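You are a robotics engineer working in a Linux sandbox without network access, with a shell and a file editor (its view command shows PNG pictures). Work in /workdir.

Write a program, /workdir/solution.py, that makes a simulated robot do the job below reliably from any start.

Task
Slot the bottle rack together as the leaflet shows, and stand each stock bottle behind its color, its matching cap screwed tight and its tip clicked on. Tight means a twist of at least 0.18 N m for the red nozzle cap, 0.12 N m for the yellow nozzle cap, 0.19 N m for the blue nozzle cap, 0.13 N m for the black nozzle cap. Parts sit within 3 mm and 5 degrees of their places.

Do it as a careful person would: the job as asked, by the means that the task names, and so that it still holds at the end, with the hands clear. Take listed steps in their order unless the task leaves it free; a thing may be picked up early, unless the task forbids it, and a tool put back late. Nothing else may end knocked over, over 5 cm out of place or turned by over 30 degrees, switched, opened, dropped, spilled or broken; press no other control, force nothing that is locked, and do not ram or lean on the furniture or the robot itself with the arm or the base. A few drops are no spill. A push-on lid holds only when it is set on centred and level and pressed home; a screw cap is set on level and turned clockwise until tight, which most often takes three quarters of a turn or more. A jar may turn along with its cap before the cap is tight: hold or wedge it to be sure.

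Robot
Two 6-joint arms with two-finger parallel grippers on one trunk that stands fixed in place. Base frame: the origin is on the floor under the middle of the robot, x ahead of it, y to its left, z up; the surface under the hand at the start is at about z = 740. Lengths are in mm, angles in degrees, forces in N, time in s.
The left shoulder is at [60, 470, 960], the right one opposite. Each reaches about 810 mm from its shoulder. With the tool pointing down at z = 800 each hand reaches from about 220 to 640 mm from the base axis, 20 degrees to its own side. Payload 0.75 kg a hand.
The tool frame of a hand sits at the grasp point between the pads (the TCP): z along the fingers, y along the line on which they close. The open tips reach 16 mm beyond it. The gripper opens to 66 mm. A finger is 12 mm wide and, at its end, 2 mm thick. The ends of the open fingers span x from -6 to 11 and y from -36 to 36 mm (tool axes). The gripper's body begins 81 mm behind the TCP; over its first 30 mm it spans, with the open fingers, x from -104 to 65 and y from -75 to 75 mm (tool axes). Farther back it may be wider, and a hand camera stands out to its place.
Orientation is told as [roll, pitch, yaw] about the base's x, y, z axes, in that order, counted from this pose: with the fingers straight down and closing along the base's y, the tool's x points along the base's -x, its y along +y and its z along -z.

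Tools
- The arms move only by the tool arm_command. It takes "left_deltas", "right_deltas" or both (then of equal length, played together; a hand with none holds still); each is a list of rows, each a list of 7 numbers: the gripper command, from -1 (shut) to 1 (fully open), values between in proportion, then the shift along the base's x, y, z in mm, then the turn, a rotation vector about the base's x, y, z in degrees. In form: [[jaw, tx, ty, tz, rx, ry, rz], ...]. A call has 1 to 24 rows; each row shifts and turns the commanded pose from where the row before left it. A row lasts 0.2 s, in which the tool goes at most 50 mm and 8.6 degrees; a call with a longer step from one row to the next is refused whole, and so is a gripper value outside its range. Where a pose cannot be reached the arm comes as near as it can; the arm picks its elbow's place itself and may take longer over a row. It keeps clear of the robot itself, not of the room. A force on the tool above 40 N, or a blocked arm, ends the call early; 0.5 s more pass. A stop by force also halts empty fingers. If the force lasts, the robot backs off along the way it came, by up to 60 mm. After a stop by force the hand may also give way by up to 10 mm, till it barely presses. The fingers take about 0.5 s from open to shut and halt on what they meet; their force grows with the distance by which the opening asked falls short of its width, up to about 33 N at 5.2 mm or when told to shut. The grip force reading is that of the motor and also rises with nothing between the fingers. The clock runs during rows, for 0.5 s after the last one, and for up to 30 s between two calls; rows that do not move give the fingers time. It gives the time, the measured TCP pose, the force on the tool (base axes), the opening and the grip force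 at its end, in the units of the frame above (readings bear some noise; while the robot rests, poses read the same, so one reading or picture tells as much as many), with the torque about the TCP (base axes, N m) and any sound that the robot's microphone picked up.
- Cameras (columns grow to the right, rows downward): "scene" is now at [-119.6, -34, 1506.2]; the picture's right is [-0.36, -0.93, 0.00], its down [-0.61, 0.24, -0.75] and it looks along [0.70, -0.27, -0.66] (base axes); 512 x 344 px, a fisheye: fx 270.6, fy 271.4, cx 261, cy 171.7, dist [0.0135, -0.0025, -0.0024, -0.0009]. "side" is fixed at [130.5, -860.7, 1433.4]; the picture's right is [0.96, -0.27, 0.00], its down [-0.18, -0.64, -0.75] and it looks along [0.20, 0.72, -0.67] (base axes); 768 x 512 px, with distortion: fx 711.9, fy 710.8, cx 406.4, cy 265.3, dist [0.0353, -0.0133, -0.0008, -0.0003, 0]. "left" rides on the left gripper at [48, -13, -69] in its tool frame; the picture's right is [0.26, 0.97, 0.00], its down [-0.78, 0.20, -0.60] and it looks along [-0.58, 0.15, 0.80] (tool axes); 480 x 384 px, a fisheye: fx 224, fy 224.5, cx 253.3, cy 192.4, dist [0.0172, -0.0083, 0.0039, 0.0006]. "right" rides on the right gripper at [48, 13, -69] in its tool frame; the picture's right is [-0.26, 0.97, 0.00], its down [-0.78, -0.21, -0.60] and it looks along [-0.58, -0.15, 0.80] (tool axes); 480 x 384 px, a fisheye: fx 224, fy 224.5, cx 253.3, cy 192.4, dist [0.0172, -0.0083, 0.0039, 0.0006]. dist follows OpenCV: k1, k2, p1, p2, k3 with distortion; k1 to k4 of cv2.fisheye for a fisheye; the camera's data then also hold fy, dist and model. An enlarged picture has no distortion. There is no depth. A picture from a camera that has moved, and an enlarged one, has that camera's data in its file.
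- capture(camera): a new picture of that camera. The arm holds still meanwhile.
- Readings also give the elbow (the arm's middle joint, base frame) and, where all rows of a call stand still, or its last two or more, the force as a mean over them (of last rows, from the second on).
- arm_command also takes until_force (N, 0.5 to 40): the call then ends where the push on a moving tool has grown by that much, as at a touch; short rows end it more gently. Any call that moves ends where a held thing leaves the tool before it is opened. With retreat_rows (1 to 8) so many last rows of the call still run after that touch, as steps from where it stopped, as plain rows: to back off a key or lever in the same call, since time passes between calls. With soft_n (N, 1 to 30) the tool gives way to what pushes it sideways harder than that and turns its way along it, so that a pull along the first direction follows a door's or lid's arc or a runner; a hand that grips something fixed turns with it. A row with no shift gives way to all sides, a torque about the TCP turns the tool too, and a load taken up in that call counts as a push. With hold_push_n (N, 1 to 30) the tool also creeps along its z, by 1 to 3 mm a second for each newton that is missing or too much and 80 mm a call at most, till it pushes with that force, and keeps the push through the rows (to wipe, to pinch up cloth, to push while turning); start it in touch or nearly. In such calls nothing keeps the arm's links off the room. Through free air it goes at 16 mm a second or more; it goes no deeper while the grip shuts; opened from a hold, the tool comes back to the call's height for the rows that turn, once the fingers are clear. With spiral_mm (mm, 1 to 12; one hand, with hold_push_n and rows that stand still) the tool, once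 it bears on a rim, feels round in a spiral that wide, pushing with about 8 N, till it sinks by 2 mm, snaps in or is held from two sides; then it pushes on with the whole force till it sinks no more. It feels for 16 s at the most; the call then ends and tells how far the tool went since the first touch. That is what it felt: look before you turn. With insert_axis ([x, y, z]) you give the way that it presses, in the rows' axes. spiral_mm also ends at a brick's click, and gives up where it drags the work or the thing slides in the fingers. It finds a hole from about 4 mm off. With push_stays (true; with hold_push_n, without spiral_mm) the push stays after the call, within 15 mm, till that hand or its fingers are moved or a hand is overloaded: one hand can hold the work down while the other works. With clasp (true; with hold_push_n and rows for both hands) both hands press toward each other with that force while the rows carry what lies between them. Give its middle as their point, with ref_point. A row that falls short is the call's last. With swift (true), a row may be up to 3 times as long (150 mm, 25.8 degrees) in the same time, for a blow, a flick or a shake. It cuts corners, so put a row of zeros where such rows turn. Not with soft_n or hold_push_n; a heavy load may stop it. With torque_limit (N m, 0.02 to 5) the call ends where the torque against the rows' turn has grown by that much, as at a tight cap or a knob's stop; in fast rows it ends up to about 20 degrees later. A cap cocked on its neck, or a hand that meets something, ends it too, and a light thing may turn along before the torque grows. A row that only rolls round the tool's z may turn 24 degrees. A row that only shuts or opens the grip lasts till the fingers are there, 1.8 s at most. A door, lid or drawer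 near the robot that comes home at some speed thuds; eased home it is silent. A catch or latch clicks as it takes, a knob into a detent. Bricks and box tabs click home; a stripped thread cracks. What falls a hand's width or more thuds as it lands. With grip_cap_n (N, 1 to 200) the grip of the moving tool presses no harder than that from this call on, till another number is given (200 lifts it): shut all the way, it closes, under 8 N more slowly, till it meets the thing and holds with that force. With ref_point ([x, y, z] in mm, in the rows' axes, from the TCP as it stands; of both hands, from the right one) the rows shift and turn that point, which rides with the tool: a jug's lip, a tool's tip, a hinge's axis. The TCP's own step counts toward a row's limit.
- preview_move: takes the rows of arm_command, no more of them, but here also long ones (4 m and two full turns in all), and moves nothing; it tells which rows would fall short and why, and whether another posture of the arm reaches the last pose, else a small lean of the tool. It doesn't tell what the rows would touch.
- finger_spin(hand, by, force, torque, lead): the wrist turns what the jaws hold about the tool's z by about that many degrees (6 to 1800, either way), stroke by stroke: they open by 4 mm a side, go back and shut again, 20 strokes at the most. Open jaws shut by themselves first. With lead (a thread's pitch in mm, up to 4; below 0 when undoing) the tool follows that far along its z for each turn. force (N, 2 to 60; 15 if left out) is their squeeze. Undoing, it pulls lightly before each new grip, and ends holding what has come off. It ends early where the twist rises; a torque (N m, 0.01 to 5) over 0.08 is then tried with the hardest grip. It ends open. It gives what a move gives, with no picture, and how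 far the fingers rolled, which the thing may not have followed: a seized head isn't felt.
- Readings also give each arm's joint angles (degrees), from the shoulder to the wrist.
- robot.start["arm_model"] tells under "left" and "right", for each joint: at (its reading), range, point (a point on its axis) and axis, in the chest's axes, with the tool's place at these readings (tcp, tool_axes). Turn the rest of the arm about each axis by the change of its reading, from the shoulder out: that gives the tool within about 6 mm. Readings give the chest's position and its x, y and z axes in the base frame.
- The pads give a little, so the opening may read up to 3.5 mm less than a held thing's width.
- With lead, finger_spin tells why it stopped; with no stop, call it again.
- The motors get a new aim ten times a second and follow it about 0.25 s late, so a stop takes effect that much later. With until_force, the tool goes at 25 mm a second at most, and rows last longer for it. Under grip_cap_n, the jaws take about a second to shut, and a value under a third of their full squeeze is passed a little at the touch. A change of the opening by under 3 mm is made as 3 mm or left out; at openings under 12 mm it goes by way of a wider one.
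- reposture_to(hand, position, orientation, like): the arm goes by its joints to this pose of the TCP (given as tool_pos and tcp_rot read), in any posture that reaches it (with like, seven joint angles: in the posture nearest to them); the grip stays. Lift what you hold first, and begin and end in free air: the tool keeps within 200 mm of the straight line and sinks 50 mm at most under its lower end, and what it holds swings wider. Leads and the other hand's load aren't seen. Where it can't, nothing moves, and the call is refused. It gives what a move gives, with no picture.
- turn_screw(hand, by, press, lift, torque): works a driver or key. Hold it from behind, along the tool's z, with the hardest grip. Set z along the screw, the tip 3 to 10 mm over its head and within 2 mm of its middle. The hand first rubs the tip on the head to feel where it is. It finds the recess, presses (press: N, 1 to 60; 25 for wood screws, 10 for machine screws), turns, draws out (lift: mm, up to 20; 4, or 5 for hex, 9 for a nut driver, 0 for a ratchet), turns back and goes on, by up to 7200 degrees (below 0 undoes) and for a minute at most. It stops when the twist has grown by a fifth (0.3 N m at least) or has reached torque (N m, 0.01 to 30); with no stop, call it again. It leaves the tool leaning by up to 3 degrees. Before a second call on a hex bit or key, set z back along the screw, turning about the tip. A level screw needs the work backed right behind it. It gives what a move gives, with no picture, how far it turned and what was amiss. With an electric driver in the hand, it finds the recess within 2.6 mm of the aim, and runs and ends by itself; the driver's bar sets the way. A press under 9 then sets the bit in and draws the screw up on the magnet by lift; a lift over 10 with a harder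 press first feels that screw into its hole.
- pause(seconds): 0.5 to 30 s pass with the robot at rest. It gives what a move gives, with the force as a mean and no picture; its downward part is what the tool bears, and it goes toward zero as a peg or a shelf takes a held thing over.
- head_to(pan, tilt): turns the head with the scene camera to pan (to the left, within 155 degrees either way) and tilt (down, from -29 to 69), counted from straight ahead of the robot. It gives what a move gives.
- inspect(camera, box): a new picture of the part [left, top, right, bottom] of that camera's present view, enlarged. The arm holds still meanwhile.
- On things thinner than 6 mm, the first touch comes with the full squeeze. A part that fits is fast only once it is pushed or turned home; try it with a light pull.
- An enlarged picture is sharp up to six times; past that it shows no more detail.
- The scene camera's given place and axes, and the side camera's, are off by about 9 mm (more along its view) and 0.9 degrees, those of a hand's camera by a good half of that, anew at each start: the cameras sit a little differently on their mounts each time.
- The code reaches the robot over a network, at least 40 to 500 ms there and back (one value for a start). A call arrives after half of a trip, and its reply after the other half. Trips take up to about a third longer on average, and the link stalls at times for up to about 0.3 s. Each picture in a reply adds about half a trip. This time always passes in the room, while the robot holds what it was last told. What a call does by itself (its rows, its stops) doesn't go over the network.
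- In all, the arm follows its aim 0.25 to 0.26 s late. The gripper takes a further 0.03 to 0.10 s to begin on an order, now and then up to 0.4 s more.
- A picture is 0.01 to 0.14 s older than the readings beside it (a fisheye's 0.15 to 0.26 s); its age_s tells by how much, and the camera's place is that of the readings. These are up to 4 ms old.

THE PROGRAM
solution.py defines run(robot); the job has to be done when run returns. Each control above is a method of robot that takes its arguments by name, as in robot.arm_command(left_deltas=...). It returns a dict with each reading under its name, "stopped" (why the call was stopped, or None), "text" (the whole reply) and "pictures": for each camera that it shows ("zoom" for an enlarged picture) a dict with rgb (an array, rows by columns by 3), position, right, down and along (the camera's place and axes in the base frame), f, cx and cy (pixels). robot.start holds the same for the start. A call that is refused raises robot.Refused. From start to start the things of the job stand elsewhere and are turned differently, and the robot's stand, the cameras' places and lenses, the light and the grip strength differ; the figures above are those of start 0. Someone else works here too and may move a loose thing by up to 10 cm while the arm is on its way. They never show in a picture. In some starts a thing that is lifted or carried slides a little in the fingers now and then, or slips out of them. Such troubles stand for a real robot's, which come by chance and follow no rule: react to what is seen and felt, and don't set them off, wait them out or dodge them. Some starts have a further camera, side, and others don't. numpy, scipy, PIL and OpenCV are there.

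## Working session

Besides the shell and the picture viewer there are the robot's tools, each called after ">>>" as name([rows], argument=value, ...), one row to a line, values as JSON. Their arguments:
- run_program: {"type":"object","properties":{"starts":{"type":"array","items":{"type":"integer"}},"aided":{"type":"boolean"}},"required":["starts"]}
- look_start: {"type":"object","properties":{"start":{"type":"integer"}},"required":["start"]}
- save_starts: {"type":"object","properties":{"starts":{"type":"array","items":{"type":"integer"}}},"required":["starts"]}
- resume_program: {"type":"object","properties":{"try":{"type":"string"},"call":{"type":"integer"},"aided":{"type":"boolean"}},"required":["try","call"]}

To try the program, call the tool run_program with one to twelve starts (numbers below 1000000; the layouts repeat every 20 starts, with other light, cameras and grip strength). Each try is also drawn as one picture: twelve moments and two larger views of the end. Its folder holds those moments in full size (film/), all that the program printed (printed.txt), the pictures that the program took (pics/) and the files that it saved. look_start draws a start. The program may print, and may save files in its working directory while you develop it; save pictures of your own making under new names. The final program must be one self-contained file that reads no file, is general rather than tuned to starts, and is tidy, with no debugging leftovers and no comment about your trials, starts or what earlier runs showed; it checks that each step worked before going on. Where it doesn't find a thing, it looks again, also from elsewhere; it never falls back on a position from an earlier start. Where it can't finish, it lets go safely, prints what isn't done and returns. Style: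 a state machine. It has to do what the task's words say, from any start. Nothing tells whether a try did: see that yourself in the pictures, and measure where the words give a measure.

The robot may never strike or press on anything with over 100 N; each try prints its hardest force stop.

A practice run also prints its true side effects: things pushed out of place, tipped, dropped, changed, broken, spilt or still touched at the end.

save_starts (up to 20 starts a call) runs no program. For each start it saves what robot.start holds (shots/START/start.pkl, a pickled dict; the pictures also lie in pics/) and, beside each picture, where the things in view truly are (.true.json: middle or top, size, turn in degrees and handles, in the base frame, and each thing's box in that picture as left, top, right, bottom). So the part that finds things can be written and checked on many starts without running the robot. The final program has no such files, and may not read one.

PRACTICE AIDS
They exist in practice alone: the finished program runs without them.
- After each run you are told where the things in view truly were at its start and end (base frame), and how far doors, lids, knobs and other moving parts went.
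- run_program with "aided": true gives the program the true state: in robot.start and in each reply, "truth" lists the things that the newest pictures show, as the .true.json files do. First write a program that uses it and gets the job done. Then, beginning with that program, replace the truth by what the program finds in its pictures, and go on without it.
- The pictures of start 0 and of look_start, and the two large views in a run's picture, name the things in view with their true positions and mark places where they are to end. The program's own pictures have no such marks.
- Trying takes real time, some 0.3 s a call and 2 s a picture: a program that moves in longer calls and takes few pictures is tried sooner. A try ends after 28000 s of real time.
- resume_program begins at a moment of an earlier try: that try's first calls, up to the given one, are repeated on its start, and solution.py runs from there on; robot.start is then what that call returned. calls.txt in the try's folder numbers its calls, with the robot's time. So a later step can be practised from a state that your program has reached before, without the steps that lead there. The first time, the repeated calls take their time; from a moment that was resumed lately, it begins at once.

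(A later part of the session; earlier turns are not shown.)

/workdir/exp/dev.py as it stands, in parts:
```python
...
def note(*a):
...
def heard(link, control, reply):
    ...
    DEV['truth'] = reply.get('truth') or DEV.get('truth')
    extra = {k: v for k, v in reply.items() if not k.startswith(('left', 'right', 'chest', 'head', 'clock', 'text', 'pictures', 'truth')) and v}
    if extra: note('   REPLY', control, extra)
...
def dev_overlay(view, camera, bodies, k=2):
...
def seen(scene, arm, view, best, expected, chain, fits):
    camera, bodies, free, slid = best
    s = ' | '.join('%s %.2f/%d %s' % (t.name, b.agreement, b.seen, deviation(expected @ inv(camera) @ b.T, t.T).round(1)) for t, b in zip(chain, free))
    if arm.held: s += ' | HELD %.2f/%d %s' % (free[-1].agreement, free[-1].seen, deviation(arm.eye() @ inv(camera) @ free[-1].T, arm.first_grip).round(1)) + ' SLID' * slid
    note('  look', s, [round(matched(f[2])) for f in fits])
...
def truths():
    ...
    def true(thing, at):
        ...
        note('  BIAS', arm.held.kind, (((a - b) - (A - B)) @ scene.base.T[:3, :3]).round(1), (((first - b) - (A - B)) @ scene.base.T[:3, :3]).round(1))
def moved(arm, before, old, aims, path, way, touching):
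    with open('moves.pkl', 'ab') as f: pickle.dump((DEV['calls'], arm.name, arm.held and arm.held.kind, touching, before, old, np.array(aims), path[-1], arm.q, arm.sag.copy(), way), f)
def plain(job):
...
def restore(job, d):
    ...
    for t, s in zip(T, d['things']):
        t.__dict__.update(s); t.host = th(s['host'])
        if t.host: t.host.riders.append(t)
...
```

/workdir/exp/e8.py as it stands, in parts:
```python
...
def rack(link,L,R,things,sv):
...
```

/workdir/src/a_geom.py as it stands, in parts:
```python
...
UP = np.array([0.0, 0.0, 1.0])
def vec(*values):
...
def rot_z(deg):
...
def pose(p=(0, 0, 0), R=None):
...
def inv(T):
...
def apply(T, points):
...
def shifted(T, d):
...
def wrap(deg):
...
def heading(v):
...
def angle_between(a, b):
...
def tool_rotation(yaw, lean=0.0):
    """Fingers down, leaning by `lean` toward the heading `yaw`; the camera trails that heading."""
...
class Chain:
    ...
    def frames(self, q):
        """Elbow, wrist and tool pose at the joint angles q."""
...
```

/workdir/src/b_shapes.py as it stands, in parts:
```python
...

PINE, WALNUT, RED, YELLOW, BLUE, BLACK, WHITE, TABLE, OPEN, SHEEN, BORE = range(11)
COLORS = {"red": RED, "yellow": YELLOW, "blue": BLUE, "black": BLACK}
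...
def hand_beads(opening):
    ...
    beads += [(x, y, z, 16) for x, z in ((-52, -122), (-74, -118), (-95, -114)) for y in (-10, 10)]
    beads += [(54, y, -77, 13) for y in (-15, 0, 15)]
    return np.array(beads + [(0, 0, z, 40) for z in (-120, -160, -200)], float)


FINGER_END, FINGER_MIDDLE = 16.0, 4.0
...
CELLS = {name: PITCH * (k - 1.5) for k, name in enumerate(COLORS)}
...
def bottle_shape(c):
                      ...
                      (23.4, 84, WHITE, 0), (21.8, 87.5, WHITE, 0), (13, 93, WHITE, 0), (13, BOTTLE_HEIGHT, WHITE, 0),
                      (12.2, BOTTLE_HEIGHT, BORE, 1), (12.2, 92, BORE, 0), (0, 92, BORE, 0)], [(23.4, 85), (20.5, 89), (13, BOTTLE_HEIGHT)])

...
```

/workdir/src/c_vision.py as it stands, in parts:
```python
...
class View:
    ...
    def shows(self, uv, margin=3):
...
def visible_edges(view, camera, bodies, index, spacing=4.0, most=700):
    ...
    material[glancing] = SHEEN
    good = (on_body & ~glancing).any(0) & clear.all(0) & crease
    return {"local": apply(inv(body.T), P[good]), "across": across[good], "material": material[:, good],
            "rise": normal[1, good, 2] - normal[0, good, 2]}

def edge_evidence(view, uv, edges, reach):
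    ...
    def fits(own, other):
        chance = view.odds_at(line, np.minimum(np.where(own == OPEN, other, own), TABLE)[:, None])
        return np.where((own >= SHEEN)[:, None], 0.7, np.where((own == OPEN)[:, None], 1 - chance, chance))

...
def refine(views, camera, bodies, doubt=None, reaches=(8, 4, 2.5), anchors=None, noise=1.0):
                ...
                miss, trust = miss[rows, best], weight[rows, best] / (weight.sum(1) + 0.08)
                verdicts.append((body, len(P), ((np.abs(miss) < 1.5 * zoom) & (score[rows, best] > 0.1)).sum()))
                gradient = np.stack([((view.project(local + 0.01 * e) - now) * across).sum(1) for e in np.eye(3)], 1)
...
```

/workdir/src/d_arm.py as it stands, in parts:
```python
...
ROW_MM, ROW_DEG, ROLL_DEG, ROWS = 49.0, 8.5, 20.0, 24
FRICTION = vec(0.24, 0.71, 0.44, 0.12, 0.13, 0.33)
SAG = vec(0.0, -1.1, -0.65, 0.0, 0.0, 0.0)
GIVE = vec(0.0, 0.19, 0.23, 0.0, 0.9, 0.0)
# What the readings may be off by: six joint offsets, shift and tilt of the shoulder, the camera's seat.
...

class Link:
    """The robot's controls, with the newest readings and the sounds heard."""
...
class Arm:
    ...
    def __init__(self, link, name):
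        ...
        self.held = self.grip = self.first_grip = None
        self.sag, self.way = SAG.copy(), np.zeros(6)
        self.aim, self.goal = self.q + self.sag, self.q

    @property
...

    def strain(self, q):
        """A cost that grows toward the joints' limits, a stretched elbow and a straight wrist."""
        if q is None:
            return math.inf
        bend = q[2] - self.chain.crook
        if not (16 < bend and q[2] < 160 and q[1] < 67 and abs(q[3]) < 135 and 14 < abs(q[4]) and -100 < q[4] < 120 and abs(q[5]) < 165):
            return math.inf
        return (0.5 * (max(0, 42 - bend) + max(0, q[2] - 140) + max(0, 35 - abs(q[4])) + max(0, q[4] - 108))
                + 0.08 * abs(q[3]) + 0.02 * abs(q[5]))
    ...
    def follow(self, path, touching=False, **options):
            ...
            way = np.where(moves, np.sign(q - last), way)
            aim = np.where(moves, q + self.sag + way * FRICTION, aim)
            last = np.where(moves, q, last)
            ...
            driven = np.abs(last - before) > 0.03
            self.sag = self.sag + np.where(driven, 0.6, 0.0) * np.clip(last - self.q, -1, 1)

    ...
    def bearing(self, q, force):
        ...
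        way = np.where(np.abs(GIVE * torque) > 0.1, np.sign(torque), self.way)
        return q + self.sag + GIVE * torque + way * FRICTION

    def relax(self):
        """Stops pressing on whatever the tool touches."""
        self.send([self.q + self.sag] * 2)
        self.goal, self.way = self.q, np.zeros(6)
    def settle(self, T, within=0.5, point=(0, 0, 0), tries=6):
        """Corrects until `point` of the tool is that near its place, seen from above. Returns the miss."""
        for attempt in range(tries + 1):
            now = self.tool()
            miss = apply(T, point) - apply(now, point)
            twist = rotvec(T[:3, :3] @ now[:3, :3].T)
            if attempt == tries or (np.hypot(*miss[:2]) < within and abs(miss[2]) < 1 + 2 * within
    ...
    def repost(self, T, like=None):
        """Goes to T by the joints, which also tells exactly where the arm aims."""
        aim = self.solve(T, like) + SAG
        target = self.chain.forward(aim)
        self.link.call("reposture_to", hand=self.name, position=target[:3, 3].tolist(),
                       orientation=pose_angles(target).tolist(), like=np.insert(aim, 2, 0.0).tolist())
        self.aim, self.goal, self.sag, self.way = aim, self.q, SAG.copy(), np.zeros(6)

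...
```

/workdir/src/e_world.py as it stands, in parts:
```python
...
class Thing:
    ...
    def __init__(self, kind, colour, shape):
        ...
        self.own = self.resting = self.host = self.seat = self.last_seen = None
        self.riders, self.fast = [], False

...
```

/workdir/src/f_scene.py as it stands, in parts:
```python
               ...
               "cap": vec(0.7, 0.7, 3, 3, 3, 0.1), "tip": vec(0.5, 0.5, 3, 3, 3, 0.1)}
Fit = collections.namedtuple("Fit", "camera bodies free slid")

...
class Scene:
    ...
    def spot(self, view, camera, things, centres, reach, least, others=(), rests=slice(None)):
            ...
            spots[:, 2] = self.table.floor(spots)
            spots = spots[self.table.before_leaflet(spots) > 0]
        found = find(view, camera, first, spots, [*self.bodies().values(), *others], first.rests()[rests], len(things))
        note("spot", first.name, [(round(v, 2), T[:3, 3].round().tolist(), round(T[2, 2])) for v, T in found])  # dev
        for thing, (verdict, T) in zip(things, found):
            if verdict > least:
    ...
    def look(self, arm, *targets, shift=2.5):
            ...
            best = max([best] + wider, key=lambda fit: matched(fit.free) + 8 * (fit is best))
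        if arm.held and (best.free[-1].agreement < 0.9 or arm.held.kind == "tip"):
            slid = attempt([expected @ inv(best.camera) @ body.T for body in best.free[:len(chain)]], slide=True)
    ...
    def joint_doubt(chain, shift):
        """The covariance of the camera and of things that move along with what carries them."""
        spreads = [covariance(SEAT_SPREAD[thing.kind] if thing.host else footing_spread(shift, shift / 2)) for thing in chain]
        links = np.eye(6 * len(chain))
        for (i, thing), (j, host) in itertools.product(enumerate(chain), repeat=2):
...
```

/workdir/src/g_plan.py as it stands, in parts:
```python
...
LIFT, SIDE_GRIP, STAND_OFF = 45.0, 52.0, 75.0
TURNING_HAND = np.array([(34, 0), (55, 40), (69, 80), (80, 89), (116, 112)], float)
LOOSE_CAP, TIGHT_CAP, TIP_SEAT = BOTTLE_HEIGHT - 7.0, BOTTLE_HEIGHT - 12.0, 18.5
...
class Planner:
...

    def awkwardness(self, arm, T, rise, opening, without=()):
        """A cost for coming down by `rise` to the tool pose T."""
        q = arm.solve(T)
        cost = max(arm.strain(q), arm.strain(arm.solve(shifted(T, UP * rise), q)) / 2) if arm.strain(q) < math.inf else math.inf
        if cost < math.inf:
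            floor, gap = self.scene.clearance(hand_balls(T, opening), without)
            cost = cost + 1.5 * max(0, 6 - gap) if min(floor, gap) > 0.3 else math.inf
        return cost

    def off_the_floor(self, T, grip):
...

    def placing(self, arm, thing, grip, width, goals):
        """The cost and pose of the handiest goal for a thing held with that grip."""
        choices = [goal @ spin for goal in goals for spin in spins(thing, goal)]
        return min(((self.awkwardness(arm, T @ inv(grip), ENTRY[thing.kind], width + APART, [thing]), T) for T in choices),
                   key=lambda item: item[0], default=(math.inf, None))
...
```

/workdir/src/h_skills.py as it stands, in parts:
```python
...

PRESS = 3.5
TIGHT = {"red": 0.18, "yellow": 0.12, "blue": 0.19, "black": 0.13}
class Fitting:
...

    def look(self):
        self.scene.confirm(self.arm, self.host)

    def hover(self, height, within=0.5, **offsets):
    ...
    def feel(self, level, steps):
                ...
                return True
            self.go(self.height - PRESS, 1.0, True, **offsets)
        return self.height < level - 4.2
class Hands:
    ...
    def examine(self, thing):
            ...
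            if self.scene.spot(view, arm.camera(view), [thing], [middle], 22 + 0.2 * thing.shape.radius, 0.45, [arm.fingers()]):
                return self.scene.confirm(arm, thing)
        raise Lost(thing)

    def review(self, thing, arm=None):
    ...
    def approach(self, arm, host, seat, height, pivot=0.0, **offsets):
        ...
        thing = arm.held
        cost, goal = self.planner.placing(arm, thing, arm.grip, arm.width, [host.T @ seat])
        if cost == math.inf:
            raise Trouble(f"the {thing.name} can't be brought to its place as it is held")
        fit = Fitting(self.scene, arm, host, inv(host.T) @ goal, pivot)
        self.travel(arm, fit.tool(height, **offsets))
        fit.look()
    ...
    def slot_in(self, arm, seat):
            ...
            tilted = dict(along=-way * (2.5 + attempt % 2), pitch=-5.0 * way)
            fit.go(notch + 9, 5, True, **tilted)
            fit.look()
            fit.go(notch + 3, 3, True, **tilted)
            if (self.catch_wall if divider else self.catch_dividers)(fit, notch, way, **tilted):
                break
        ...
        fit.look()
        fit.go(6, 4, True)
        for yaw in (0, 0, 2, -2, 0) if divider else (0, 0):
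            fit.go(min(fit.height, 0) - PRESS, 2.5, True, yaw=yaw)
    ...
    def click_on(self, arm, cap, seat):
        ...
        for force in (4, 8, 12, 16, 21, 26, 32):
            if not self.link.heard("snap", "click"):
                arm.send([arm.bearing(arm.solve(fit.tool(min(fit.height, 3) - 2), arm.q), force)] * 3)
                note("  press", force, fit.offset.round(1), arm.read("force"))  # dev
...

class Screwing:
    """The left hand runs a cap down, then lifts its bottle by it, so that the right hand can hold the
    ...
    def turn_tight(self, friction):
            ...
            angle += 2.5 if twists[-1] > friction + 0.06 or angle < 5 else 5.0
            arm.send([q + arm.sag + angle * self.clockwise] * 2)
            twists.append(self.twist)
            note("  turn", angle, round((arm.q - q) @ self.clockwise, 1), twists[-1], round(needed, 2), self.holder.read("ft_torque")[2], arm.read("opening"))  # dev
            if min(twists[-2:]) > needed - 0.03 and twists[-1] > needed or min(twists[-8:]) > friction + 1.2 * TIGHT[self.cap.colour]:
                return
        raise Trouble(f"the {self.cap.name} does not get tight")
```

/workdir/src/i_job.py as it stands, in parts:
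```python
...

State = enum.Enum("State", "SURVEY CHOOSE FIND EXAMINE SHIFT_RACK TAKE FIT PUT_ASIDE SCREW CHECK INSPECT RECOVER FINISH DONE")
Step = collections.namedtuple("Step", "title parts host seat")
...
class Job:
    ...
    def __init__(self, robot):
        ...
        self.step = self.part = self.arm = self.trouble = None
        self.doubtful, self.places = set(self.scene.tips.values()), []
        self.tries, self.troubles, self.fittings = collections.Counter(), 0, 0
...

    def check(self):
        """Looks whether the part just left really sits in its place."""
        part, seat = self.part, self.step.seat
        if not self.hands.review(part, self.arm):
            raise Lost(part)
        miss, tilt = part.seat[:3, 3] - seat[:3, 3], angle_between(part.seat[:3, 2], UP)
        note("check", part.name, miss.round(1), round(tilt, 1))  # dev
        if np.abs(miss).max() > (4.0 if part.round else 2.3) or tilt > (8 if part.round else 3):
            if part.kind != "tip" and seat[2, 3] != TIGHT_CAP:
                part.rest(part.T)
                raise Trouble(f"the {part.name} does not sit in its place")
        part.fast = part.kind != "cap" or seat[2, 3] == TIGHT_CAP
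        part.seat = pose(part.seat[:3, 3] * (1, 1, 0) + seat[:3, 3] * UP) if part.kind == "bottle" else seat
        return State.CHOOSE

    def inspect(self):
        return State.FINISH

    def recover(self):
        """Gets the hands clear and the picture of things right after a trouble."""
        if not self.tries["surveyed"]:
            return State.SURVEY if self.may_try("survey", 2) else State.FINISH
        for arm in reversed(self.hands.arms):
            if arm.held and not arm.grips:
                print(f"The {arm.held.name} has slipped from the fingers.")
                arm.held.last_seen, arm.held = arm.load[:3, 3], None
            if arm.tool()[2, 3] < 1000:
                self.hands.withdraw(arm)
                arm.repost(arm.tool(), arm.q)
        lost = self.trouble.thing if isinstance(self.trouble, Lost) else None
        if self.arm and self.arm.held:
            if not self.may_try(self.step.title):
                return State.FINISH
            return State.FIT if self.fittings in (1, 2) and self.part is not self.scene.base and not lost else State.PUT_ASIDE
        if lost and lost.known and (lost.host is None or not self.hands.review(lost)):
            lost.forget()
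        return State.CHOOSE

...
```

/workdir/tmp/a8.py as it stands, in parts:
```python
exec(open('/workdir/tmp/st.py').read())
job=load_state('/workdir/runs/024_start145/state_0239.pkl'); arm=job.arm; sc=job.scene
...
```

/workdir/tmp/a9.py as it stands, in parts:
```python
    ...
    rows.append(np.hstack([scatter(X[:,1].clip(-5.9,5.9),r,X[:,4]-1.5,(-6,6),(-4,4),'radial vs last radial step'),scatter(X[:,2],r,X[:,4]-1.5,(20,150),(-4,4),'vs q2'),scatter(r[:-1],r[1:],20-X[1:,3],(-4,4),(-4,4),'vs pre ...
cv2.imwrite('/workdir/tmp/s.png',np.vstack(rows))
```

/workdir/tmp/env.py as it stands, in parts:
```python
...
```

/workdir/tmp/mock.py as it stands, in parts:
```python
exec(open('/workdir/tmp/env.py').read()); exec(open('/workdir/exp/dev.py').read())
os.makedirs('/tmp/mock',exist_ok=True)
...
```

```bash
cd /workdir && ls runs/024_start145/film runs/024_start145/pics | grep -v -E "^[0-9]+_(left|right|zoom)\.(png|json|true.json)$" | head -30; ls runs/024_start145/pics | tail -4; grep -h "check" runs/024_start145/log.txt runs/024_start147/log.txt | cut -c1-80 | tr '\n' ';'
```

```text
runs/024_start145/film:
00_0s.png
01_65s.png
02_122s.png
03_171s.png
04_265s.png
05_408s.png
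06_621s.png
07_805s.png
08_990s.png
09_1156s.png
10_1426s.png
11_1685s.png

runs/024_start145/pics:
000_scene.json
000_scene.png
000_side.json
000_side.png
005_scene.json
005_scene.png
992_left.json
992_left.png
994_left.json
994_left.png
[91 186] check divider [-0.3 -0.1  1.3] 0.4;[129 242] check divider [-1.  -0.2  0.4] 0.6;[183 321] check divider [-0.7  0.1  0.2] 0.3;[225 382] check divider [-0.3 -0.2  0.6] 0.4;[287 472] check divider [ 0.   0.2 -0.3] 0.7;[325 532] check rail [ 0.   1.3 -0.5] 1.1;[359 596] check red bottle [ 0.1 -2.  -0.4] 0.2;[386 644] check black bottle [-0.4 -0.6 -0. ] 1.2;[414 685] check yellow bottle [ 0.6 -0.2 -0.3] 0.3;[444 730] check blue bottle [ 0.8 -0.9 -0.2] 0.9;[500 812] check red cap [-0.1  0.3  0.7] 1.1;[532 863] check black cap [0.  0.2 0.5] 2.0;[560 910] check yellow cap [0.1 0.1 0.1] 1.0;[602 992] check blue cap [0.2 0.2 0.5] 1.3;[668 1100] check red cap [ 0.1 -0.5 -0.8] 1.0;[732 1207] check black cap [ 0.1 -0.3 -0.2] 1.5;[793 1303] check yellow cap [ 0.7 -0.2  0.4] 4.4;[865 1408] check blue cap [ 0.1 -0.3 -0.6] 1.5;[897 1464] check red tip [-0.1  0.1  0.5] 1.5;[962 1565] check black tip [-0.3 -0.1  1.2] 0.8;[1000 1624] check yellow tip [0.1 0.  0.8] 1.4;[1029 1678] check blue tip [ 0.1  0.3 -0.1] 1.5;[96 172] check divider [-0.8 -0.1 -0. ] 0.1;[133 217] check divider [-0.3 -0.2  0.9] 0.9;[165 258] check divider [-0.4 -0.1  0.6] 0.6;[206 307] check divider [-0.3 -0.2  1.1] 0.6;[242 351] check divider [-0.   0.3 -0.1] 0.3;[543 759] check rail [ 0.4 -0.6  2.2] 1.3;[576 805] check red bottle [ 0.3 -0.1 -0.1] 0.2;[607 849] check yellow bottle [ 0.5 -0.4 -0.3] 1.0;[634 884] check blue bottle [-0.4  0.4 -0.7] 1.2;[656 919] check black bottle [ 0.  -1.1 -0.4] 1.0;[693 969] check red cap [-0.1  0.1 -0.1] 0.4;[740 1034] check yellow cap [0.1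 0.3 0.6] 0.3;[778 1090] check blue cap [0.1 0.2 0.2] 1.6;[822 1150] check black cap [ 0.1 -0.1  0.5] 0.5;[890 1244] check red cap [ 0.2 -0.5 -1.3] 0.4;[959 1345] check yellow cap [ 0.1 -0.1 -0.6] 0.3;[1032 1438] check blue cap [ 0.1 -0.6 -2. ] 1.1;[1181 1693] check black cap [ 0.1 -0.5 -1.3] 7.3;[1248 1791] check red tip [ 0.1  0.3 -1.9] 1.0;[1281 1840] check yellow tip [-0.  -0.1  0.2] 0.3;[1323 1904] check blue tip [-0.1 -0.   0.2] 1.2;[1357 1962] check black tip [-0.1 -0.   0.3] 0.9;
```

```bash
cd /workdir && export OMP_NUM_THREADS=1 OPENBLAS_NUM_THREADS=1 && cat > tmp/e25.py <<'E'
exec(open('/workdir/tmp/sub.py').read())
# ---- vision
sub('src/b_shapes.py','SHEEN, BORE = range(11)','SHEEN, MOTLEY = range(11)',
 '(12.2, BOTTLE_HEIGHT, BORE, 1), (12.2, 92, BORE, 0), (0, 92, BORE, 0)]','(11.8, BOTTLE_HEIGHT, MOTLEY, 1), (11.8, 92, MOTLEY, 0), (0, 92, MOTLEY, 0)]',
 '''    beads += [(54, y, -77, 13)''','''    beads += [(x, 0, z, 14) for x, z in ((-35, -97), (-60, -97), (-90, -95))]
    beads += [(54, y, -77, 13)''')
sub('src/c_vision.py','''    good = (on_body & ~glancing).any(0) & clear.all(0) & crease
    return {"local": apply(inv(body.T), P[good]), "across": across[good], "material": material[:, good],
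            "rise": normal[1, good, 2] - normal[0, good, 2]}''','''    material[(material == BLACK) & (normal[..., 2] > 0.98)] = MOTLEY
    good = (on_body & ~glancing).any(0) & clear.all(0) & crease
    low, high = np.sort(material[:, good], axis=0)
    faint = (low >= WHITE) & ((high != MOTLEY) | (low != WHITE))
    return {"local": apply(inv(body.T), P[good]), "across": across[good], "material": material[:, good],
            "rise": normal[1, good, 2] - normal[0, good, 2], "say": np.where(faint, 0.3, 1.0)}''',
 '''        return np.where((own >= SHEEN)[:, None], 0.7, np.where((own == OPEN)[:, None], 1 - chance, chance))''',
 '''        anything = np.where(own == OPEN, other, own) >= SHEEN
        return np.where(anything[:, None], 0.7, np.where((own == OPEN)[:, None], 1 - chance, chance))''',
 '''                verdicts.append((body, len(P), ((np.abs(miss) < 1.5 * zoom) & (score[rows, best] > 0.1)).sum()))''',
 '''                agrees = (np.abs(miss) < 1.5 * zoom) & (score[rows, best] > 0.1)
                verdicts.append((body, np.maximum(edges["say"], agrees).sum(), agrees.sum()))''')
sub('src/f_scene.py','''        if arm.held and (best.free[-1].agreement < 0.9 or arm.held.kind == "tip"):''',
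 '''        if arm.held and best.free[-1].agreement < SLIDE_SUSPECTED.get(arm.held.kind, 0.9):''',
 '''Fit = collections''','''FAST_SPREAD = vec(0.4, 0.4, 0.6, 0.7, 0.7, 0.1)
# Below what agreement a thing may have slid in the fingers; the rail is seen too edgewise to tell.
SLIDE_SUSPECTED = {"rail": 0.0, "tip": 1.1}
Fit = collections''',
 '''        spreads = [covariance(SEAT_SPREAD[thing.kind] if thing.host else footing_spread(shift, shift / 2)) for thing in chain]
''','''        spreads = [covariance(footing_spread(shift, shift / 2) if thing.host is None else
                              FAST_SPREAD if thing.fast and thing.kind != "bottle" else SEAT_SPREAD[thing.kind]) for thing in chain]
''',
 '''            spots = spots[self.table.before_leaflet(spots) > 0]
''','''            spots = spots[self.table.before_leaflet(spots) > 0]
        for decoy in first.decoys:
            spots = spots[np.linalg.norm(spots[:, :2] - decoy[:2], axis=1) > 20]
''')
sub('src/e_world.py','self.riders, self.fast = [], False','self.riders, self.decoys, self.fast = [], [], False')
# ---- arm
sub('src/d_arm.py','''FRICTION = vec(0.24, 0.71, 0.44, 0.12, 0.13, 0.33)
SAG = vec(0.0, -1.1, -0.65, 0.0, 0.0, 0.0)
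''','',
 '''        self.sag, self.way = SAG.copy(), np.zeros(6)
        self.aim, self.goal = self.q + self.sag, self.q
''','''        self.drift, self.way = np.zeros(6), np.zeros(6)
        self.aim, self.goal = self.lead(self.q), self.q
''',
 '''    def strain(self, q):
        """A cost that grows toward the joints' limits, a stretched elbow and a straight wrist."""
        if q is None:
            return math.inf
        bend = q[2] - self.chain.crook
        if not (16 < bend and q[2] < 160 and q[1] < 67 and abs(q[3]) < 135 and 14 < abs(q[4]) and -100 < q[4] < 120 and abs(q[5]) < 165):
            return math.inf
''','''    def lead(self, q, way=0.0):
        """The aim that brings the soft joints, moving that way, to the angles q against their sag and friction."""
        elbow, wrist, _ = self.chain.frames(q)
        reach, fore = (np.linalg.norm((wrist - joint)[:2]) / 1000 for joint in (self.chain.shoulder, elbow))
        return q + self.drift + vec(0, -2.45 * reach, -2.27 * fore, 0, 0, 0) + way * vec(0.2, 1.56 * reach, 0.41, 0.08, 0.1, 0.27)

    def strain(self, q, slack=0.0):
        """A cost that grows toward the joints' limits, a stretched elbow and a straight wrist."""
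        if q is None:
            return math.inf
        bend = q[2] - self.chain.crook
        if min(bend - 16, 160 - q[2], 66 - q[1], 135 - abs(q[3]), abs(q[4]) - 14, q[4] + 100, 120 - q[4], 165 - abs(q[5])) < -slack:
            return math.inf
''',
 'aim = np.where(moves, q + self.sag + way * FRICTION, aim)','aim = np.where(moves, self.lead(q, way), aim)',
 'self.sag = self.sag + np.where(driven, 0.6, 0.0) * np.clip(last - self.q, -1, 1)','self.drift = self.drift + 0.25 * driven * np.clip(last - self.q, -1, 1)',
 'return q + self.sag + GIVE * torque + way * FRICTION','return self.lead(q, way) + GIVE * torque',
 'self.send([self.q + self.sag] * 2)','self.send([self.lead(self.q)] * 2)',
 '''        aim = self.solve(T, like) + SAG
''','''        self.drift = np.zeros(6)
        aim = self.lead(self.solve(T, like))
''',
 'self.aim, self.goal, self.sag, self.way = aim, self.q, SAG.copy(), np.zeros(6)','self.aim, self.goal, self.way = aim, self.q, np.zeros(6)',
 '''        for attempt in range(tries + 1):
            now = self.tool()
            miss = apply(T, point) - apply(now, point)
''','''        lags = 0
        for attempt in range(tries + 1):
            now = self.tool()
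            miss = apply(T, point) - apply(now, point)
            lags = lags + 1 if miss[2] < -3 else 0
            if lags == 4:
                raise Trouble(f"the {self.name} hand is held up by something")
''',
 '''class Link:''','''class Awkward(Trouble):
    """The thing in the hand has to be put down and taken anew."""


class Link:''')
sub('exp/dev.py','arm.sag.copy()','arm.drift.copy()',"t.__dict__.update(s); t.host","t.__dict__.update(s); t.host",
 "if not k.startswith(('left', 'right', 'chest', 'head', 'clock', 'text', 'pictures', 'truth')) and v}","if not k.startswith(('left', 'right', 'chest', 'head', 'clock', 'text', 'pictures', 'truth', 'stops so far')) and v}")
# ---- planner
sub('src/g_plan.py','(80, 89), (116, 112)]','(80, 89), (116, 98)]',
 '''    def awkwardness(self, arm, T, rise, opening, without=()):
        """A cost for coming down by `rise` to the tool pose T."""
        q = arm.solve(T)
        cost = max(arm.strain(q), arm.strain(arm.solve(shifted(T, UP * rise), q)) / 2) if arm.strain(q) < math.inf else math.inf
        if cost < math.inf:
            floor, gap = self.scene.clearance(hand_balls(T, opening), without)
            cost = cost + 1.5 * max(0, 6 - gap) if min(floor, gap) > 0.3 else math.inf
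        return cost
''','''    def awkwardness(self, arm, T, rise, opening, without=(), slack=0.0):
        """A cost for coming down by `rise` to the tool pose T; `slack` eats into the safety margins."""
        q = arm.solve(T)
        cost = arm.strain(q, slack)
        if cost < math.inf:
            cost = max(cost, arm.strain(arm.solve(shifted(T, UP * rise), q), slack) / 2)
        if cost < math.inf:
            floor, gap = self.scene.clearance(hand_balls(T, opening), without)
            cost = cost + 1.5 * max(0, 6 - gap) if min(floor, gap) > 0.3 - slack / 2 else math.inf
        return cost
''',
 '''    def placing(self, arm, thing, grip, width, goals):''','''    def placing(self, arm, thing, grip, width, goals, slack=0.0):''',
 'ENTRY[thing.kind], width + APART, [thing]), T)','ENTRY[thing.kind], width + APART, [thing], slack), T)')
# ---- skills
sub('src/h_skills.py','PRESS = 3.5','PRESS, SWAY = 3.5, 2.2',
 '''    def look(self):
        self.scene.confirm(self.arm, self.host)
''','''    def wriggle(self, height, **offsets):
        """Goes down to that height, rocking across the seat so that a plate does not jam in its slots."""
        levels = np.arange(self.height - 3, height + 1, -3.0)
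        rocking = [self.tool(level, across=SWAY * (-1) ** k, **offsets) for k, level in enumerate(levels)]
        self.arm.move(*rocking, self.tool(height, **offsets), pace=3, touching=True)
        note("  wriggle", round(height, 1), *(f"{k[:2]}{v:.1f}" for k, v in offsets.items()), self.offset.round(1), self.arm.read("force"))  # dev

    def look(self):
        self.scene.confirm(self.arm, self.host)
''',
 'self.go(self.height - PRESS, 1.0, True, **offsets)','self.go(min(self.height, level + 1) - PRESS, 1.0, True, **offsets)',
 '''            fit.go(notch + 9, 5, True, **tilted)
            fit.look()
            fit.go(notch + 3, 3, True, **tilted)
''','''            fit.wriggle(notch + 9, **tilted)
            fit.look()
            fit.wriggle(notch + 3, **tilted)
''','''        fit.go(6, 4, True)
''','''        fit.wriggle(5)
''',
 '''        cost, goal = self.planner.placing(arm, thing, arm.grip, arm.width, [host.T @ seat])
        if cost == math.inf:
            raise Trouble(''','''        cost, goal = self.planner.placing(arm, thing, arm.grip, arm.width, [host.T @ seat])
        if cost == math.inf:
            cost, goal = self.planner.placing(arm, thing, arm.grip, arm.width, [host.T @ seat], slack=4.0)
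        if cost == math.inf:
            raise Awkward(''',
 '''            if not self.link.heard("snap", "click"):
                arm.send(''','''            if not self.link.heard("snap", "click") and fit.height > -3.5:
                arm.send(''',
 'arm.send([q + arm.sag + angle * self.clockwise] * 2)','arm.send([arm.lead(q) + angle * self.clockwise] * 2)',
 '''            if min(twists[-2:]) > needed - 0.03 and twists[-1] > needed or min(twists[-8:]) > friction + 1.2 * TIGHT[self.cap.colour]:
                return
''','''            if (twists[-1] > needed + 0.12 or np.mean(twists[-2:]) > needed
                    or min(twists[-8:]) > friction + 1.2 * TIGHT[self.cap.colour]):
                return
''',
 '''                return self.scene.confirm(arm, thing)
        raise Lost(thing)
''','''                body = self.scene.look(arm, thing)[thing]
                if body.seen >= 8 and body.agreement > (0.7 if thing.kind == "tip" else 0.5):
                    return
        thing.decoys.append(middle)
        raise Lost(thing)
''')
sub('src/i_job.py','''self.part is not self.scene.base and not lost else State.PUT_ASIDE''','''self.part is not self.scene.base and not isinstance(self.trouble, (Lost, Awkward)) else State.PUT_ASIDE''')
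E
python tmp/e25.py && grep -n "sag\b\|SAG\|FRICTION\|BORE" src/*.py tmp/mock.py | head; cat tmp/mock.py | head -70
```

```text
src/d_arm.py:96:        """The aim that brings the soft joints, moving that way, to the angles q against their sag and friction."""
src/d_arm.py:138:        """Goes through the joint angles of the path, leading each joint by its sag and friction."""
tmp/mock.py:10:        q=q-SAG; T=s.ch[h].forward(q); s.r=dict(s.r); s.r.update({h+'_tool_pos':T[:3,3],h+'_tcp_rot':pose_angles(T),h+'_joint angles':np.insert(q,2,0)}); return s.r
tmp/mock.py:31:FRICTION*=0; GIVE*=0
exec(open('/workdir/tmp/env.py').read()); exec(open('/workdir/exp/dev.py').read())
os.makedirs('/tmp/mock',exist_ok=True)
class Mock:
    class Refused(Exception): pass
    def __init__(s,n):
        s.start=pickle.load(open(f'/workdir/shots/{n%20}/start.pkl','rb')); s.r={k:v for k,v in s.start.items() if k.startswith(('left','right'))}; s.r.update(stopped=None,clock=0)
        s.ch={h:Chain(s.start['arm_model'][h],vec(*s.start['chest position'])) for h in ('left','right')}; s.cmd={}; s.run=f'/workdir/runs/016_start{n}'; s.start['pictures']['scene']=load(s.run+'/pics/000_scene.png'); s.zs=sorted(glob.glob(s.run+'/pics/*zoom.png'))
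    def set(s,h):
        n=read_joints(s.r,h); qs=[s.ch[h].solve(s.cmd[h],np.r_[n[:4],b,n[5]]) for b in (1,-1)]; assert qs[0] is not None,'unreachable'; q=min(qs,key=lambda q:np.abs(q-n).sum())
        q=q-SAG; T=s.ch[h].forward(q); s.r=dict(s.r); s.r.update({h+'_tool_pos':T[:3,3],h+'_tcp_rot':pose_angles(T),h+'_joint angles':np.insert(q,2,0)}); return s.r
    def reposture_to(s,hand,position,orientation,like):
        s.cmd[hand]=read_pose({'x_tool_pos':position,'x_tcp_rot':orientation},'x'); s.r[hand+'_joint angles']=like; return s.set(hand)
    def arm_command(s,**k):
        h='left' if 'left_deltas' in k else 'right'
        for row in k[h+'_deltas']:
            s.cmd[h]=nudged(s.cmd[h],np.array(row[1:]),s.cmd[h][:3,3]); s.set(h); s.r['clock']+=.2
        s.r['clock']+=.8; w=getattr(s.job.hands,h).width
        s.r[h+'_opening']=(row[0]+1)*33 or w; return s.r
    def head_to(s,**k): return {}
    def capture(s,camera): return dict(pictures={camera:load(sorted(glob.glob(s.run+'/pics/*scene.png'))[-1]) if camera=='scene' else s.start['pictures'][camera]})
    def inspect(s,**k): return dict(pictures=dict(zoom=load(s.zs.pop(0))))
class B: seen=100; agreement=1
def fakelook(self,arm,*t,**k): arm.link.robot.r['clock']+=1.5; return collections.defaultdict(B)
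Link.heard=lambda *a:True
def rd(s): s.grip_cap(); s.arm.send([s.arm.bearing(s.arm.q+280*s.clockwise,20)]); s.cap.seat=pose((0,0,TIGHT_CAP)); s.hands.let_go(s.arm,20); return .1
Screwing.run_down=rd; Screwing.twist=1.0
Scene.look=fakelook
Survey.seat_camera=lambda *a:True
_abs=Survey.absorb; Survey.absorb=lambda s,eye,v,t,f=1500: [1]
Hands.examine=lambda s,t:None
FRICTION*=0; GIVE*=0
if __name__=='__main__':
  for n in map(int,sys.argv[1:]):
    os.makedirs(f'/tmp/mock/{n}',exist_ok=True); os.chdir(f'/tmp/mock/{n}'); DEV.update(log=None,calls=0,start=None)
    m=Mock(n); job=m.job=Job(m); t0=time.time()
    if os.path.exists('survey.pkl'):
        for a in job.hands.arms: a.repost(job.hands.parking(a))
        d=pickle.load(open('survey.pkl','rb')); d['arms']=[dict(held=None)]*2; restore(job,d); job.tries['surveyed']=1
    else:
        job.survey(); pickle.dump(plain(job),open('survey.pkl','wb'))
    print('##',n,[t.name for t in job.scene.things if not t.known],[t.name for t in job.scene.known if not t.stands],round(time.time()-t0))
    try: job.run(State.CHOOSE)
    except Exception: print(traceback.format_exc()[-700:])
    print('clock',round(m.r['clock']),'calls',DEV['calls'],'cpu',round(time.time()-t0))
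```

```bash
cd /workdir && python - <<'E'
import json,glob
d=json.load(open(sorted(glob.glob('shots/3/**/*scene*.true.json',recursive=True))[0]))
t=d.get('things',d) if isinstance(d,dict) else d
for x in t[:30]:
    if any(w in x['name'] for w in('base','rail','red')): print({k:v for k,v in x.items() if k!='box'})
E
```

```text
{'name': 'bottle rack base', 'centre': [333.0, 15.0, 771.0], 'size': [264.0, 96.0, 62.0], 'yaw': -142.0, 'tilt': 0, 'foot_top_z': [740.0, 802.0]}
{'name': 'labeled front rail', 'centre': [381.0, 473.0, 773.0], 'size': [264.0, 6.0, 50.0], 'yaw': -5.0, 'tilt': 0, 'foot_top_z': [748.0, 798.0]}
{'name': 'red stock bottle', 'centre': [515.0, -280.0, 801.0], 'size': [47.0, 47.0, 106.0], 'yaw': -95.0, 'tilt': 0, 'foot_top_z': [748.0, 854.0]}
{'name': 'red nozzle cap', 'centre': [334.0, -283.0, 765.0], 'size': [33.0, 33.0, 34.0], 'yaw': -95.0, 'tilt': 0, 'foot_top_z': [748.0, 782.0]}
{'name': 'red nozzle tip', 'centre': [242.0, -408.0, 754.0], 'size': [13.0, 13.0, 19.0], 'yaw': -166.0, 'tilt': 89, 'foot_top_z': [746.0, 762.0]}
```

```bash
cd /workdir && export OMP_NUM_THREADS=1 OPENBLAS_NUM_THREADS=1 && cat > tmp/e26.py <<'E'
exec(open('/workdir/tmp/sub.py').read())
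between('src/h_skills.py','class Screwing:',None,'''class Capping:
    """The left hand's work from straight above on a cap that sits on a bottle in the rack."""

    def __init__(self, hands, cap):
        self.hands, self.scene, self.arm = hands, hands.scene, hands.left
        self.cap, self.bottle = cap, cap.host

    def over(self, height):
        at = self.cap.T[:3, 3]
        return pose(at + UP * (FINGER_END + 1 + height), tool_rotation(heading(at - self.arm.chain.shoulder) + 130))

    def arrive(self):
        self.arm.jaw = jaw_for(32.4 + APART)
        self.hands.planner.travel(self.arm, self.over(48))
        self.scene.confirm(self.arm, self.cap, shift=4)

    def grip_cap(self):
        self.arm.move(self.over(18), pace=12)
        self.scene.confirm(self.arm, self.cap, shift=1.5)
        self.arm.move(self.over(0), pace=6)
        self.arm.settle(self.over(0), 0.6, PAD * (0, 0, 1))
        self.hands.shut(self.arm, self.cap, 32.4)

    @property
    def astray(self):
        """The way from the middle of the cell to the bottle."""
        return (self.bottle.T[:3, 3] - apply(self.scene.base.T, (CELLS[self.bottle.colour], 0, 0))) * (1, 1, 0)

    def stand_at(self, home):
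        """Lowers the bottle until the tool is at `home`, and lets go."""
        arm = self.arm
        T = pose(home, arm.tool()[:3, :3])
        arm.move(shifted(T, UP * 6), pace=7)
        arm.settle(shifted(T, UP * 4), 0.6, PAD, tries=3)
        arm.move(shifted(T, -UP * 2), pace=3, touching=True)
        self.bottle.put(shifted(self.bottle.T, -self.astray))
        self.hands.let_go(arm, 45)

    def centre(self):
        self.grip_cap()
        home = self.arm.tool()[:3, 3] - self.astray
        self.arm.move(shifted(self.arm.tool(), UP * 6), pace=3)
        self.stand_at(home)


class Screwing(Capping):
    """The left hand runs a cap down, then lifts its bottle by it, so that the right hand can hold the
    bottle from the side while the cap is turned tight."""

    def __init__(self, hands, cap):
        super().__init__(hands, cap)
        self.holder, self.clockwise = hands.right, self.arm.chain.side * np.eye(6)[5]
        lifted = shifted(self.bottle.T, UP * LIFT)
        side = hands.planner.side_grip(lifted)
        if side is None:
            raise Trouble(f"the {self.bottle.name} can't be held from the side")
        self.side, self.posture = shifted(side[0], -lifted[:3, 3]), side[1]
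        note("side", self.posture.round())  # dev

    def beside(self, back, lift=0.0):
        return shifted(self.side, self.bottle.T[:3, 3] + UP * lift) @ pose((0, 0, -back))

    @property
    def twist(self):
        return abs(self.arm.read("ft_torque")[2])

    def take_places(self):
        self.holder.jaw = jaw_for(55)
        if np.abs(self.holder.q - self.posture).max() > 45:
            self.hands.park(self.arm)
        self.hands.planner.travel(self.holder, self.beside(STAND_OFF, LIFT), self.posture)
        self.arrive()

    def run_down(self):
        """Turns stroke by stroke until the cap sinks no more. Returns the twist that the wrist's friction shows."""
        arm = self.arm
        for stroke in range(6):
            self.grip_cap()
            q, heights, twists = arm.q, [], []
            for angle in (5, 70, 140, 210, 280):
                arm.send([arm.bearing(q + angle * self.clockwise, 20)] * 2)
                heights.append(arm.tool()[2, 3])
                twists.append(self.twist)
            note("  stroke", self.cap.seat[:3, 3].round(1), (np.array(heights) - heights[0]).round(1), twists, arm.read("opening"))  # dev
            self.hands.let_go(arm, 20)
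            self.cap.seat = shifted(self.cap.seat, UP * (heights[-1] - heights[0]))
            arm.follow([arm.q + (q - arm.q) * self.clockwise ** 2] * 2)
            self.scene.confirm(arm, self.cap)
            if heights[2] - heights[-1] < 0.7 and self.cap.seat[2, 3] < TIGHT_CAP + 2.5:
                return float(np.median(twists[1:]))
        raise Trouble(f"the {self.cap.name} does not run down its thread")

    def tighten(self, friction):
        arm, holder, bottle = self.arm, self.holder, self.bottle
        self.grip_cap()
        seat, low = bottle.seat, arm.tool()
        home = low[:3, 3] - self.astray
        try:
            arm.move(shifted(low, UP * LIFT), pace=7)
            bottle.put(shifted(bottle.T, (arm.tool() - low)[:3, 3]))
            self.hold()
            self.turn_tight(friction)
        finally:
            bottle.seat = seat
            arm.relax()
            holder.set_opening(55)
            holder.move(self.beside(STAND_OFF, LIFT), pace=10)
            self.stand_at(home)

    def hold(self):
        for back, shift in ((35, 4), (0, 1.5)):
            self.scene.confirm(self.holder, self.bottle, shift)
            self.holder.move(self.beside(back), pace=8)
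        self.holder.settle(self.beside(0), 0.8, PAD)
        self.hands.shut(self.holder, self.bottle, 46.8)

    def turn_tight(self, friction):
        arm, tight = self.arm, TIGHT[self.cap.colour]
        q, angle, twists, ample = arm.q, 0.0, [0.0], friction + 1.5 * tight + 0.05
        while angle < 200 and arm.grips:
            angle += 2.5 if twists[-1] > friction + 0.06 or angle < 5 else 5.0
            arm.send([arm.lead(q) + angle * self.clockwise] * 2)
            twists.append(self.twist)
            note("  turn", angle, round((arm.q - q) @ self.clockwise, 1), twists[-1], round(ample, 2), self.holder.read("ft_torque")[2], arm.read("opening"))  # dev
            if twists[-1] > ample + 0.12 or np.mean(twists[-2:]) > ample or min(twists[-8:]) > friction + 1.2 * tight:
                return
        raise Trouble(f"the {self.cap.name} does not get tight")
''')
between('src/i_job.py','    def check(self):','    def recover(self):','''    def check(self):
        """Looks whether the part just left really sits in its place. A click or a tight thread tells more than a picture."""
        part, seat = self.part, self.step.seat
        if not self.hands.review(part, self.arm):
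            raise Lost(part)
        miss, tilt = part.seat[:3, 3] - seat[:3, 3], angle_between(part.seat[:3, 2], UP)
        note("check", part.name, miss.round(1), round(tilt, 1))  # dev
        felt = part.kind == "tip" or seat[2, 3] == TIGHT_CAP
        if not felt and (np.abs(miss).max() > (4.0 if part.round else 2.3) or tilt > (8 if part.round else 3)):
            part.rest(part.T)
            raise Trouble(f"the {part.name} does not sit in its place")
        part.fast = felt or part.kind != "cap"
        part.seat = pose(part.seat[:3, 3] * (1, 1, 0) + seat[:3, 3] * UP) if part.kind == "bottle" else seat
        return State.CHOOSE

    def inspect(self):
        """Looks each finished bottle over once more."""
        self.arm = self.hands.left
        self.hands.park(self.hands.right)
        for colour in [colour for colour in COLORS if colour not in self.passed]:
            self.part = self.scene.caps[colour]
            capping = Capping(self.hands, self.part)
            capping.arrive()
            if not self.hands.review(self.scene.tips[colour], self.arm):
                raise Lost(self.scene.tips[colour])
            note("inspect", colour, (capping.astray @ self.scene.base.T[:3, :3]).round(1))  # dev
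            audit(self, colour)  # dev
            if np.linalg.norm(capping.astray) > 1.7 and self.may_try(f"centre {colour}", 3):
                return State.CENTRE
            self.passed.add(colour)
        return State.FINISH

    def centre(self):
        Capping(self.hands, self.part).centre()
        return State.INSPECT

''')
sub('src/i_job.py','CHECK INSPECT RECOVER','CHECK INSPECT CENTRE RECOVER','self.doubtful, self.places = set(self.scene.tips.values()), []','self.doubtful, self.passed, self.places = set(self.scene.tips.values()), set(), []')
sub('exp/dev.py','def moved(','''def audit(job, colour):
    t = {x['name']: x for x in truths()}
    b, r = t.get('bottle rack base'), t.get(colour + ' stock bottle')
    if b and r:
        B = job.scene.base.T; yaw = b['yaw'] + 180 * round(wrap(heading(B[:3, 0]) - b['yaw']) / 180)
        note('  TRUE', colour, ((vec(*r['centre']) - b['centre']) @ rot_z(yaw) - (CELLS[colour], 0, 34)).round(1))
def moved(''')
sub('tmp/mock.py','q=q-SAG; ','','FRICTION*=0; GIVE*=0','GIVE*=0; Arm.lead=lambda s,q,way=0:q')
E
python tmp/e26.py && ./build.py dev && (time python tmp/mock.py 100 105) 2>&1 | tail -12
```

```text
2603 lines
## 100 [] ['yellow tip', 'black tip'] 0
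Trouble: the yellow tip can't be taken as it lies
The rack is together and filled.
clock 1150 calls 506 cpu 20
## 105 [] ['yellow tip'] 0
The rack is together and filled.
clock 1147 calls 504 cpu 14

real	0m34.982s
user	0m33.072s
sys	0m1.755s
```

```bash
cd /workdir && grep -n -B3 -m3 "is not where" runs/024_start151/log.txt | cut -c1-160; grep -n -B3 -m3 "is not where" runs/024_start156/log.txt | cut -c1-160; ls tmp/*.py | tr '\n' ' '
```

```text
303-[375 567] STATE TAKE stand the black bottle in the rack 
304-[375 567] plan black bottle 0 right 9.9 [25. 40. 79. -2. 87. -3.] [  75.   53.   52.  -18.   55. -135.] 25
305-[377 572]   look black bottle 0.41/143 [-0.1 -0.6 -2.5  0.  -0.1 -0. ] [1, 1]
306:[377 572] STATE RECOVER stand the black bottle in the rack the black bottle is not where it was
--
313-[388 592] spot black bottle [(0.36, [427.0, -301.0, 748.0], 1)]
314-[390 596] spot black bottle [(0.67, [436.0, -304.0, 748.0], 1)]
315-[391 596]   look black bottle 0.46/142 [-0.2  0.5 -2.4  0.1 -0.  -0. ] [9, 9]
316:[391 596] STATE RECOVER stand the black bottle in the rack the black bottle is not where it was
--
321-[398 607] STATE EXAMINE stand the black bottle in the rack 
322-[400 611] spot black bottle [(0.65, [436.0, -304.0, 748.0], 1)]
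323-[401 611]   look black bottle 0.47/143 [ 0.4 -0.  -2.3  0.1 -0.2 -0. ] [10, 10]
324:[401 611] STATE RECOVER stand the black bottle in the rack the black bottle is not where it was
474-[498 696] STATE TAKE stand the red bottle in the rack 
475-[498 696] plan red bottle 0 right 17.5 [24. 54. 58. 45. 58. 94.] [ 53.  56.  53.  23.  34. 147.] 40
476-[503 711]   look red bottle 0.49/152 [-1.1 -0.3 -1.  -0.1 -0.   0. ] [14, 14]
477:[503 711] STATE RECOVER stand the red bottle in the rack the red bottle is not where it was
--
484-[511 721] STATE TAKE stand the red bottle in the rack 
485-[511 721] plan red bottle 0 right 17.5 [ 45.  49.  69. -45.  45. -97.] [ 53.  56.  53.  23.  34. 147.] 40
486-[513 728]   look red bottle 0.41/140 [ 0.2  0.8 -1.3  0.1 -0.2 -0. ] [1, 1]
487:[513 728] STATE RECOVER stand the red bottle in the rack the red bottle is not where it was
--
494-[521 738] STATE TAKE stand the red bottle in the rack 
495-[521 738] plan red bottle 0 right 17.5 [ 45.  48.  69. -45.  45. -97.] [ 53.  56.  53.  23.  34. 147.] 40
496-[523 745]   look red bottle 0.39/140 [ 0.2  0.7 -2.   0.1 -0.1 -0. ] [-2, -2]
497:[523 745] STATE RECOVER stand the red bottle in the rack the red bottle is not where it was
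tmp/a1.py tmp/a2.py tmp/a3.py tmp/a4.py tmp/a5.py tmp/a6.py tmp/a7.py tmp/a8.py tmp/a9.py tmp/b1.py tmp/b2.py tmp/b3.py tmp/b4.py tmp/c1.py tmp/c2.py tmp/crop.py tmp/draw.py tmp/dv.py tmp/e25.py tmp/e26.py tmp/env.py tmp/h1.py tmp/h2.py tmp/h3.py tmp/id.py tmp/id2.py tmp/j1.py tmp/j2.py tmp/j3.py tmp/k1.py tmp/k2.py tmp/k3.py tmp/l1.py tmp/m1.py tmp/mock.py tmp/mv.py tmp/o1.py tmp/off.py tmp/p1.py tmp/plot.py tmp/q1.py tmp/q2.py tmp/sheet.py tmp/st.py tmp/sub.py tmp/t1.py tmp/t2.py tmp/t3.py tmp/t4.py tmp/t5.py tmp/t6.py tmp/t7.py tmp/truth.py 
```

```bash
cd /workdir && export OMP_NUM_THREADS=1 OPENBLAS_NUM_THREADS=1 && cat > tmp/rl.py <<'E'
"""rl.py run:statecall:lookcall:arm:thing[:opening] ... -> replays looks"""
exec(open('/workdir/tmp/st.py').read())
ims=[]
def seen(scene, arm, view, best, expected, chain, fits):
    camera, bodies, free, slid = best
    s = ' | '.join('%s %.2f/%d %s' % (t.name, b.agreement, b.seen, deviation(expected @ inv(camera) @ b.T, t.T).round(1)) for t, b in zip(chain, free))
    if arm.held: s += ' | HELD %.2f/%d %s' % (free[-1].agreement, free[-1].seen, deviation(arm.eye() @ inv(camera) @ free[-1].T, arm.first_grip).round(1)) + ' SLID' * slid
    print('  look', s, [round(matched(f[2])) for f in fits]); ims.append(dev_overlay(view,camera,bodies))
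def replay(spec):
    run,sc,lc,an,name,*rest=spec.split(':')
    job=load_state('/workdir/runs/%s/state_%04d.pkl'%(run,int(sc))); arm=getattr(job.hands,an)
    v=View(read_picture(run_pictures(run)[int(lc)]),arm.cast); place_arm(job,arm,v,float(rest[0]) if rest else 66); arm.picture=lambda:v
    th=[t for t in job.scene.things if t.name==name.replace('_',' ')]
    th=min([t for t in th if t.known],key=lambda t:np.linalg.norm(t.middle-arm.tool()[:3,3]))
    job.scene.look(arm,th,shift=4); return job
if __name__=='__main__':
    for spec in sys.argv[1:]: replay(spec)
    while len(ims)%2: ims.append(ims[0]*0)
    cv2.imwrite('/workdir/tmp/s.png',cv2.resize(np.vstack([np.hstack(ims[k:k+2]) for k in range(0,len(ims),2)]),None,fx=.7,fy=.7,interpolation=cv2.INTER_AREA))
E
python tmp/rl.py 024_start151:375:377:right:black_bottle:65 024_start156:498:503:right:red_bottle:65 024_start156:511:513:right:red_bottle:65 024_start156:521:523:right:red_bottle:65
```

```text
  look black bottle 0.58/65 [-0.  -0.3 -0.9  0.  -0.1 -0. ] [12, 12]
  look red bottle 0.74/91 [ 0.  -2.  -0.1 -0.1  0.   0. ] [31]
  look red bottle 0.62/71 [-1.9 -2.3 -0.1  0.1 -0.2 -0. ] [16, 16]
  look red bottle 0.58/65 [-1.8 -2.8 -0.4 -0.  -0.  -0. ] [12, 12]
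```

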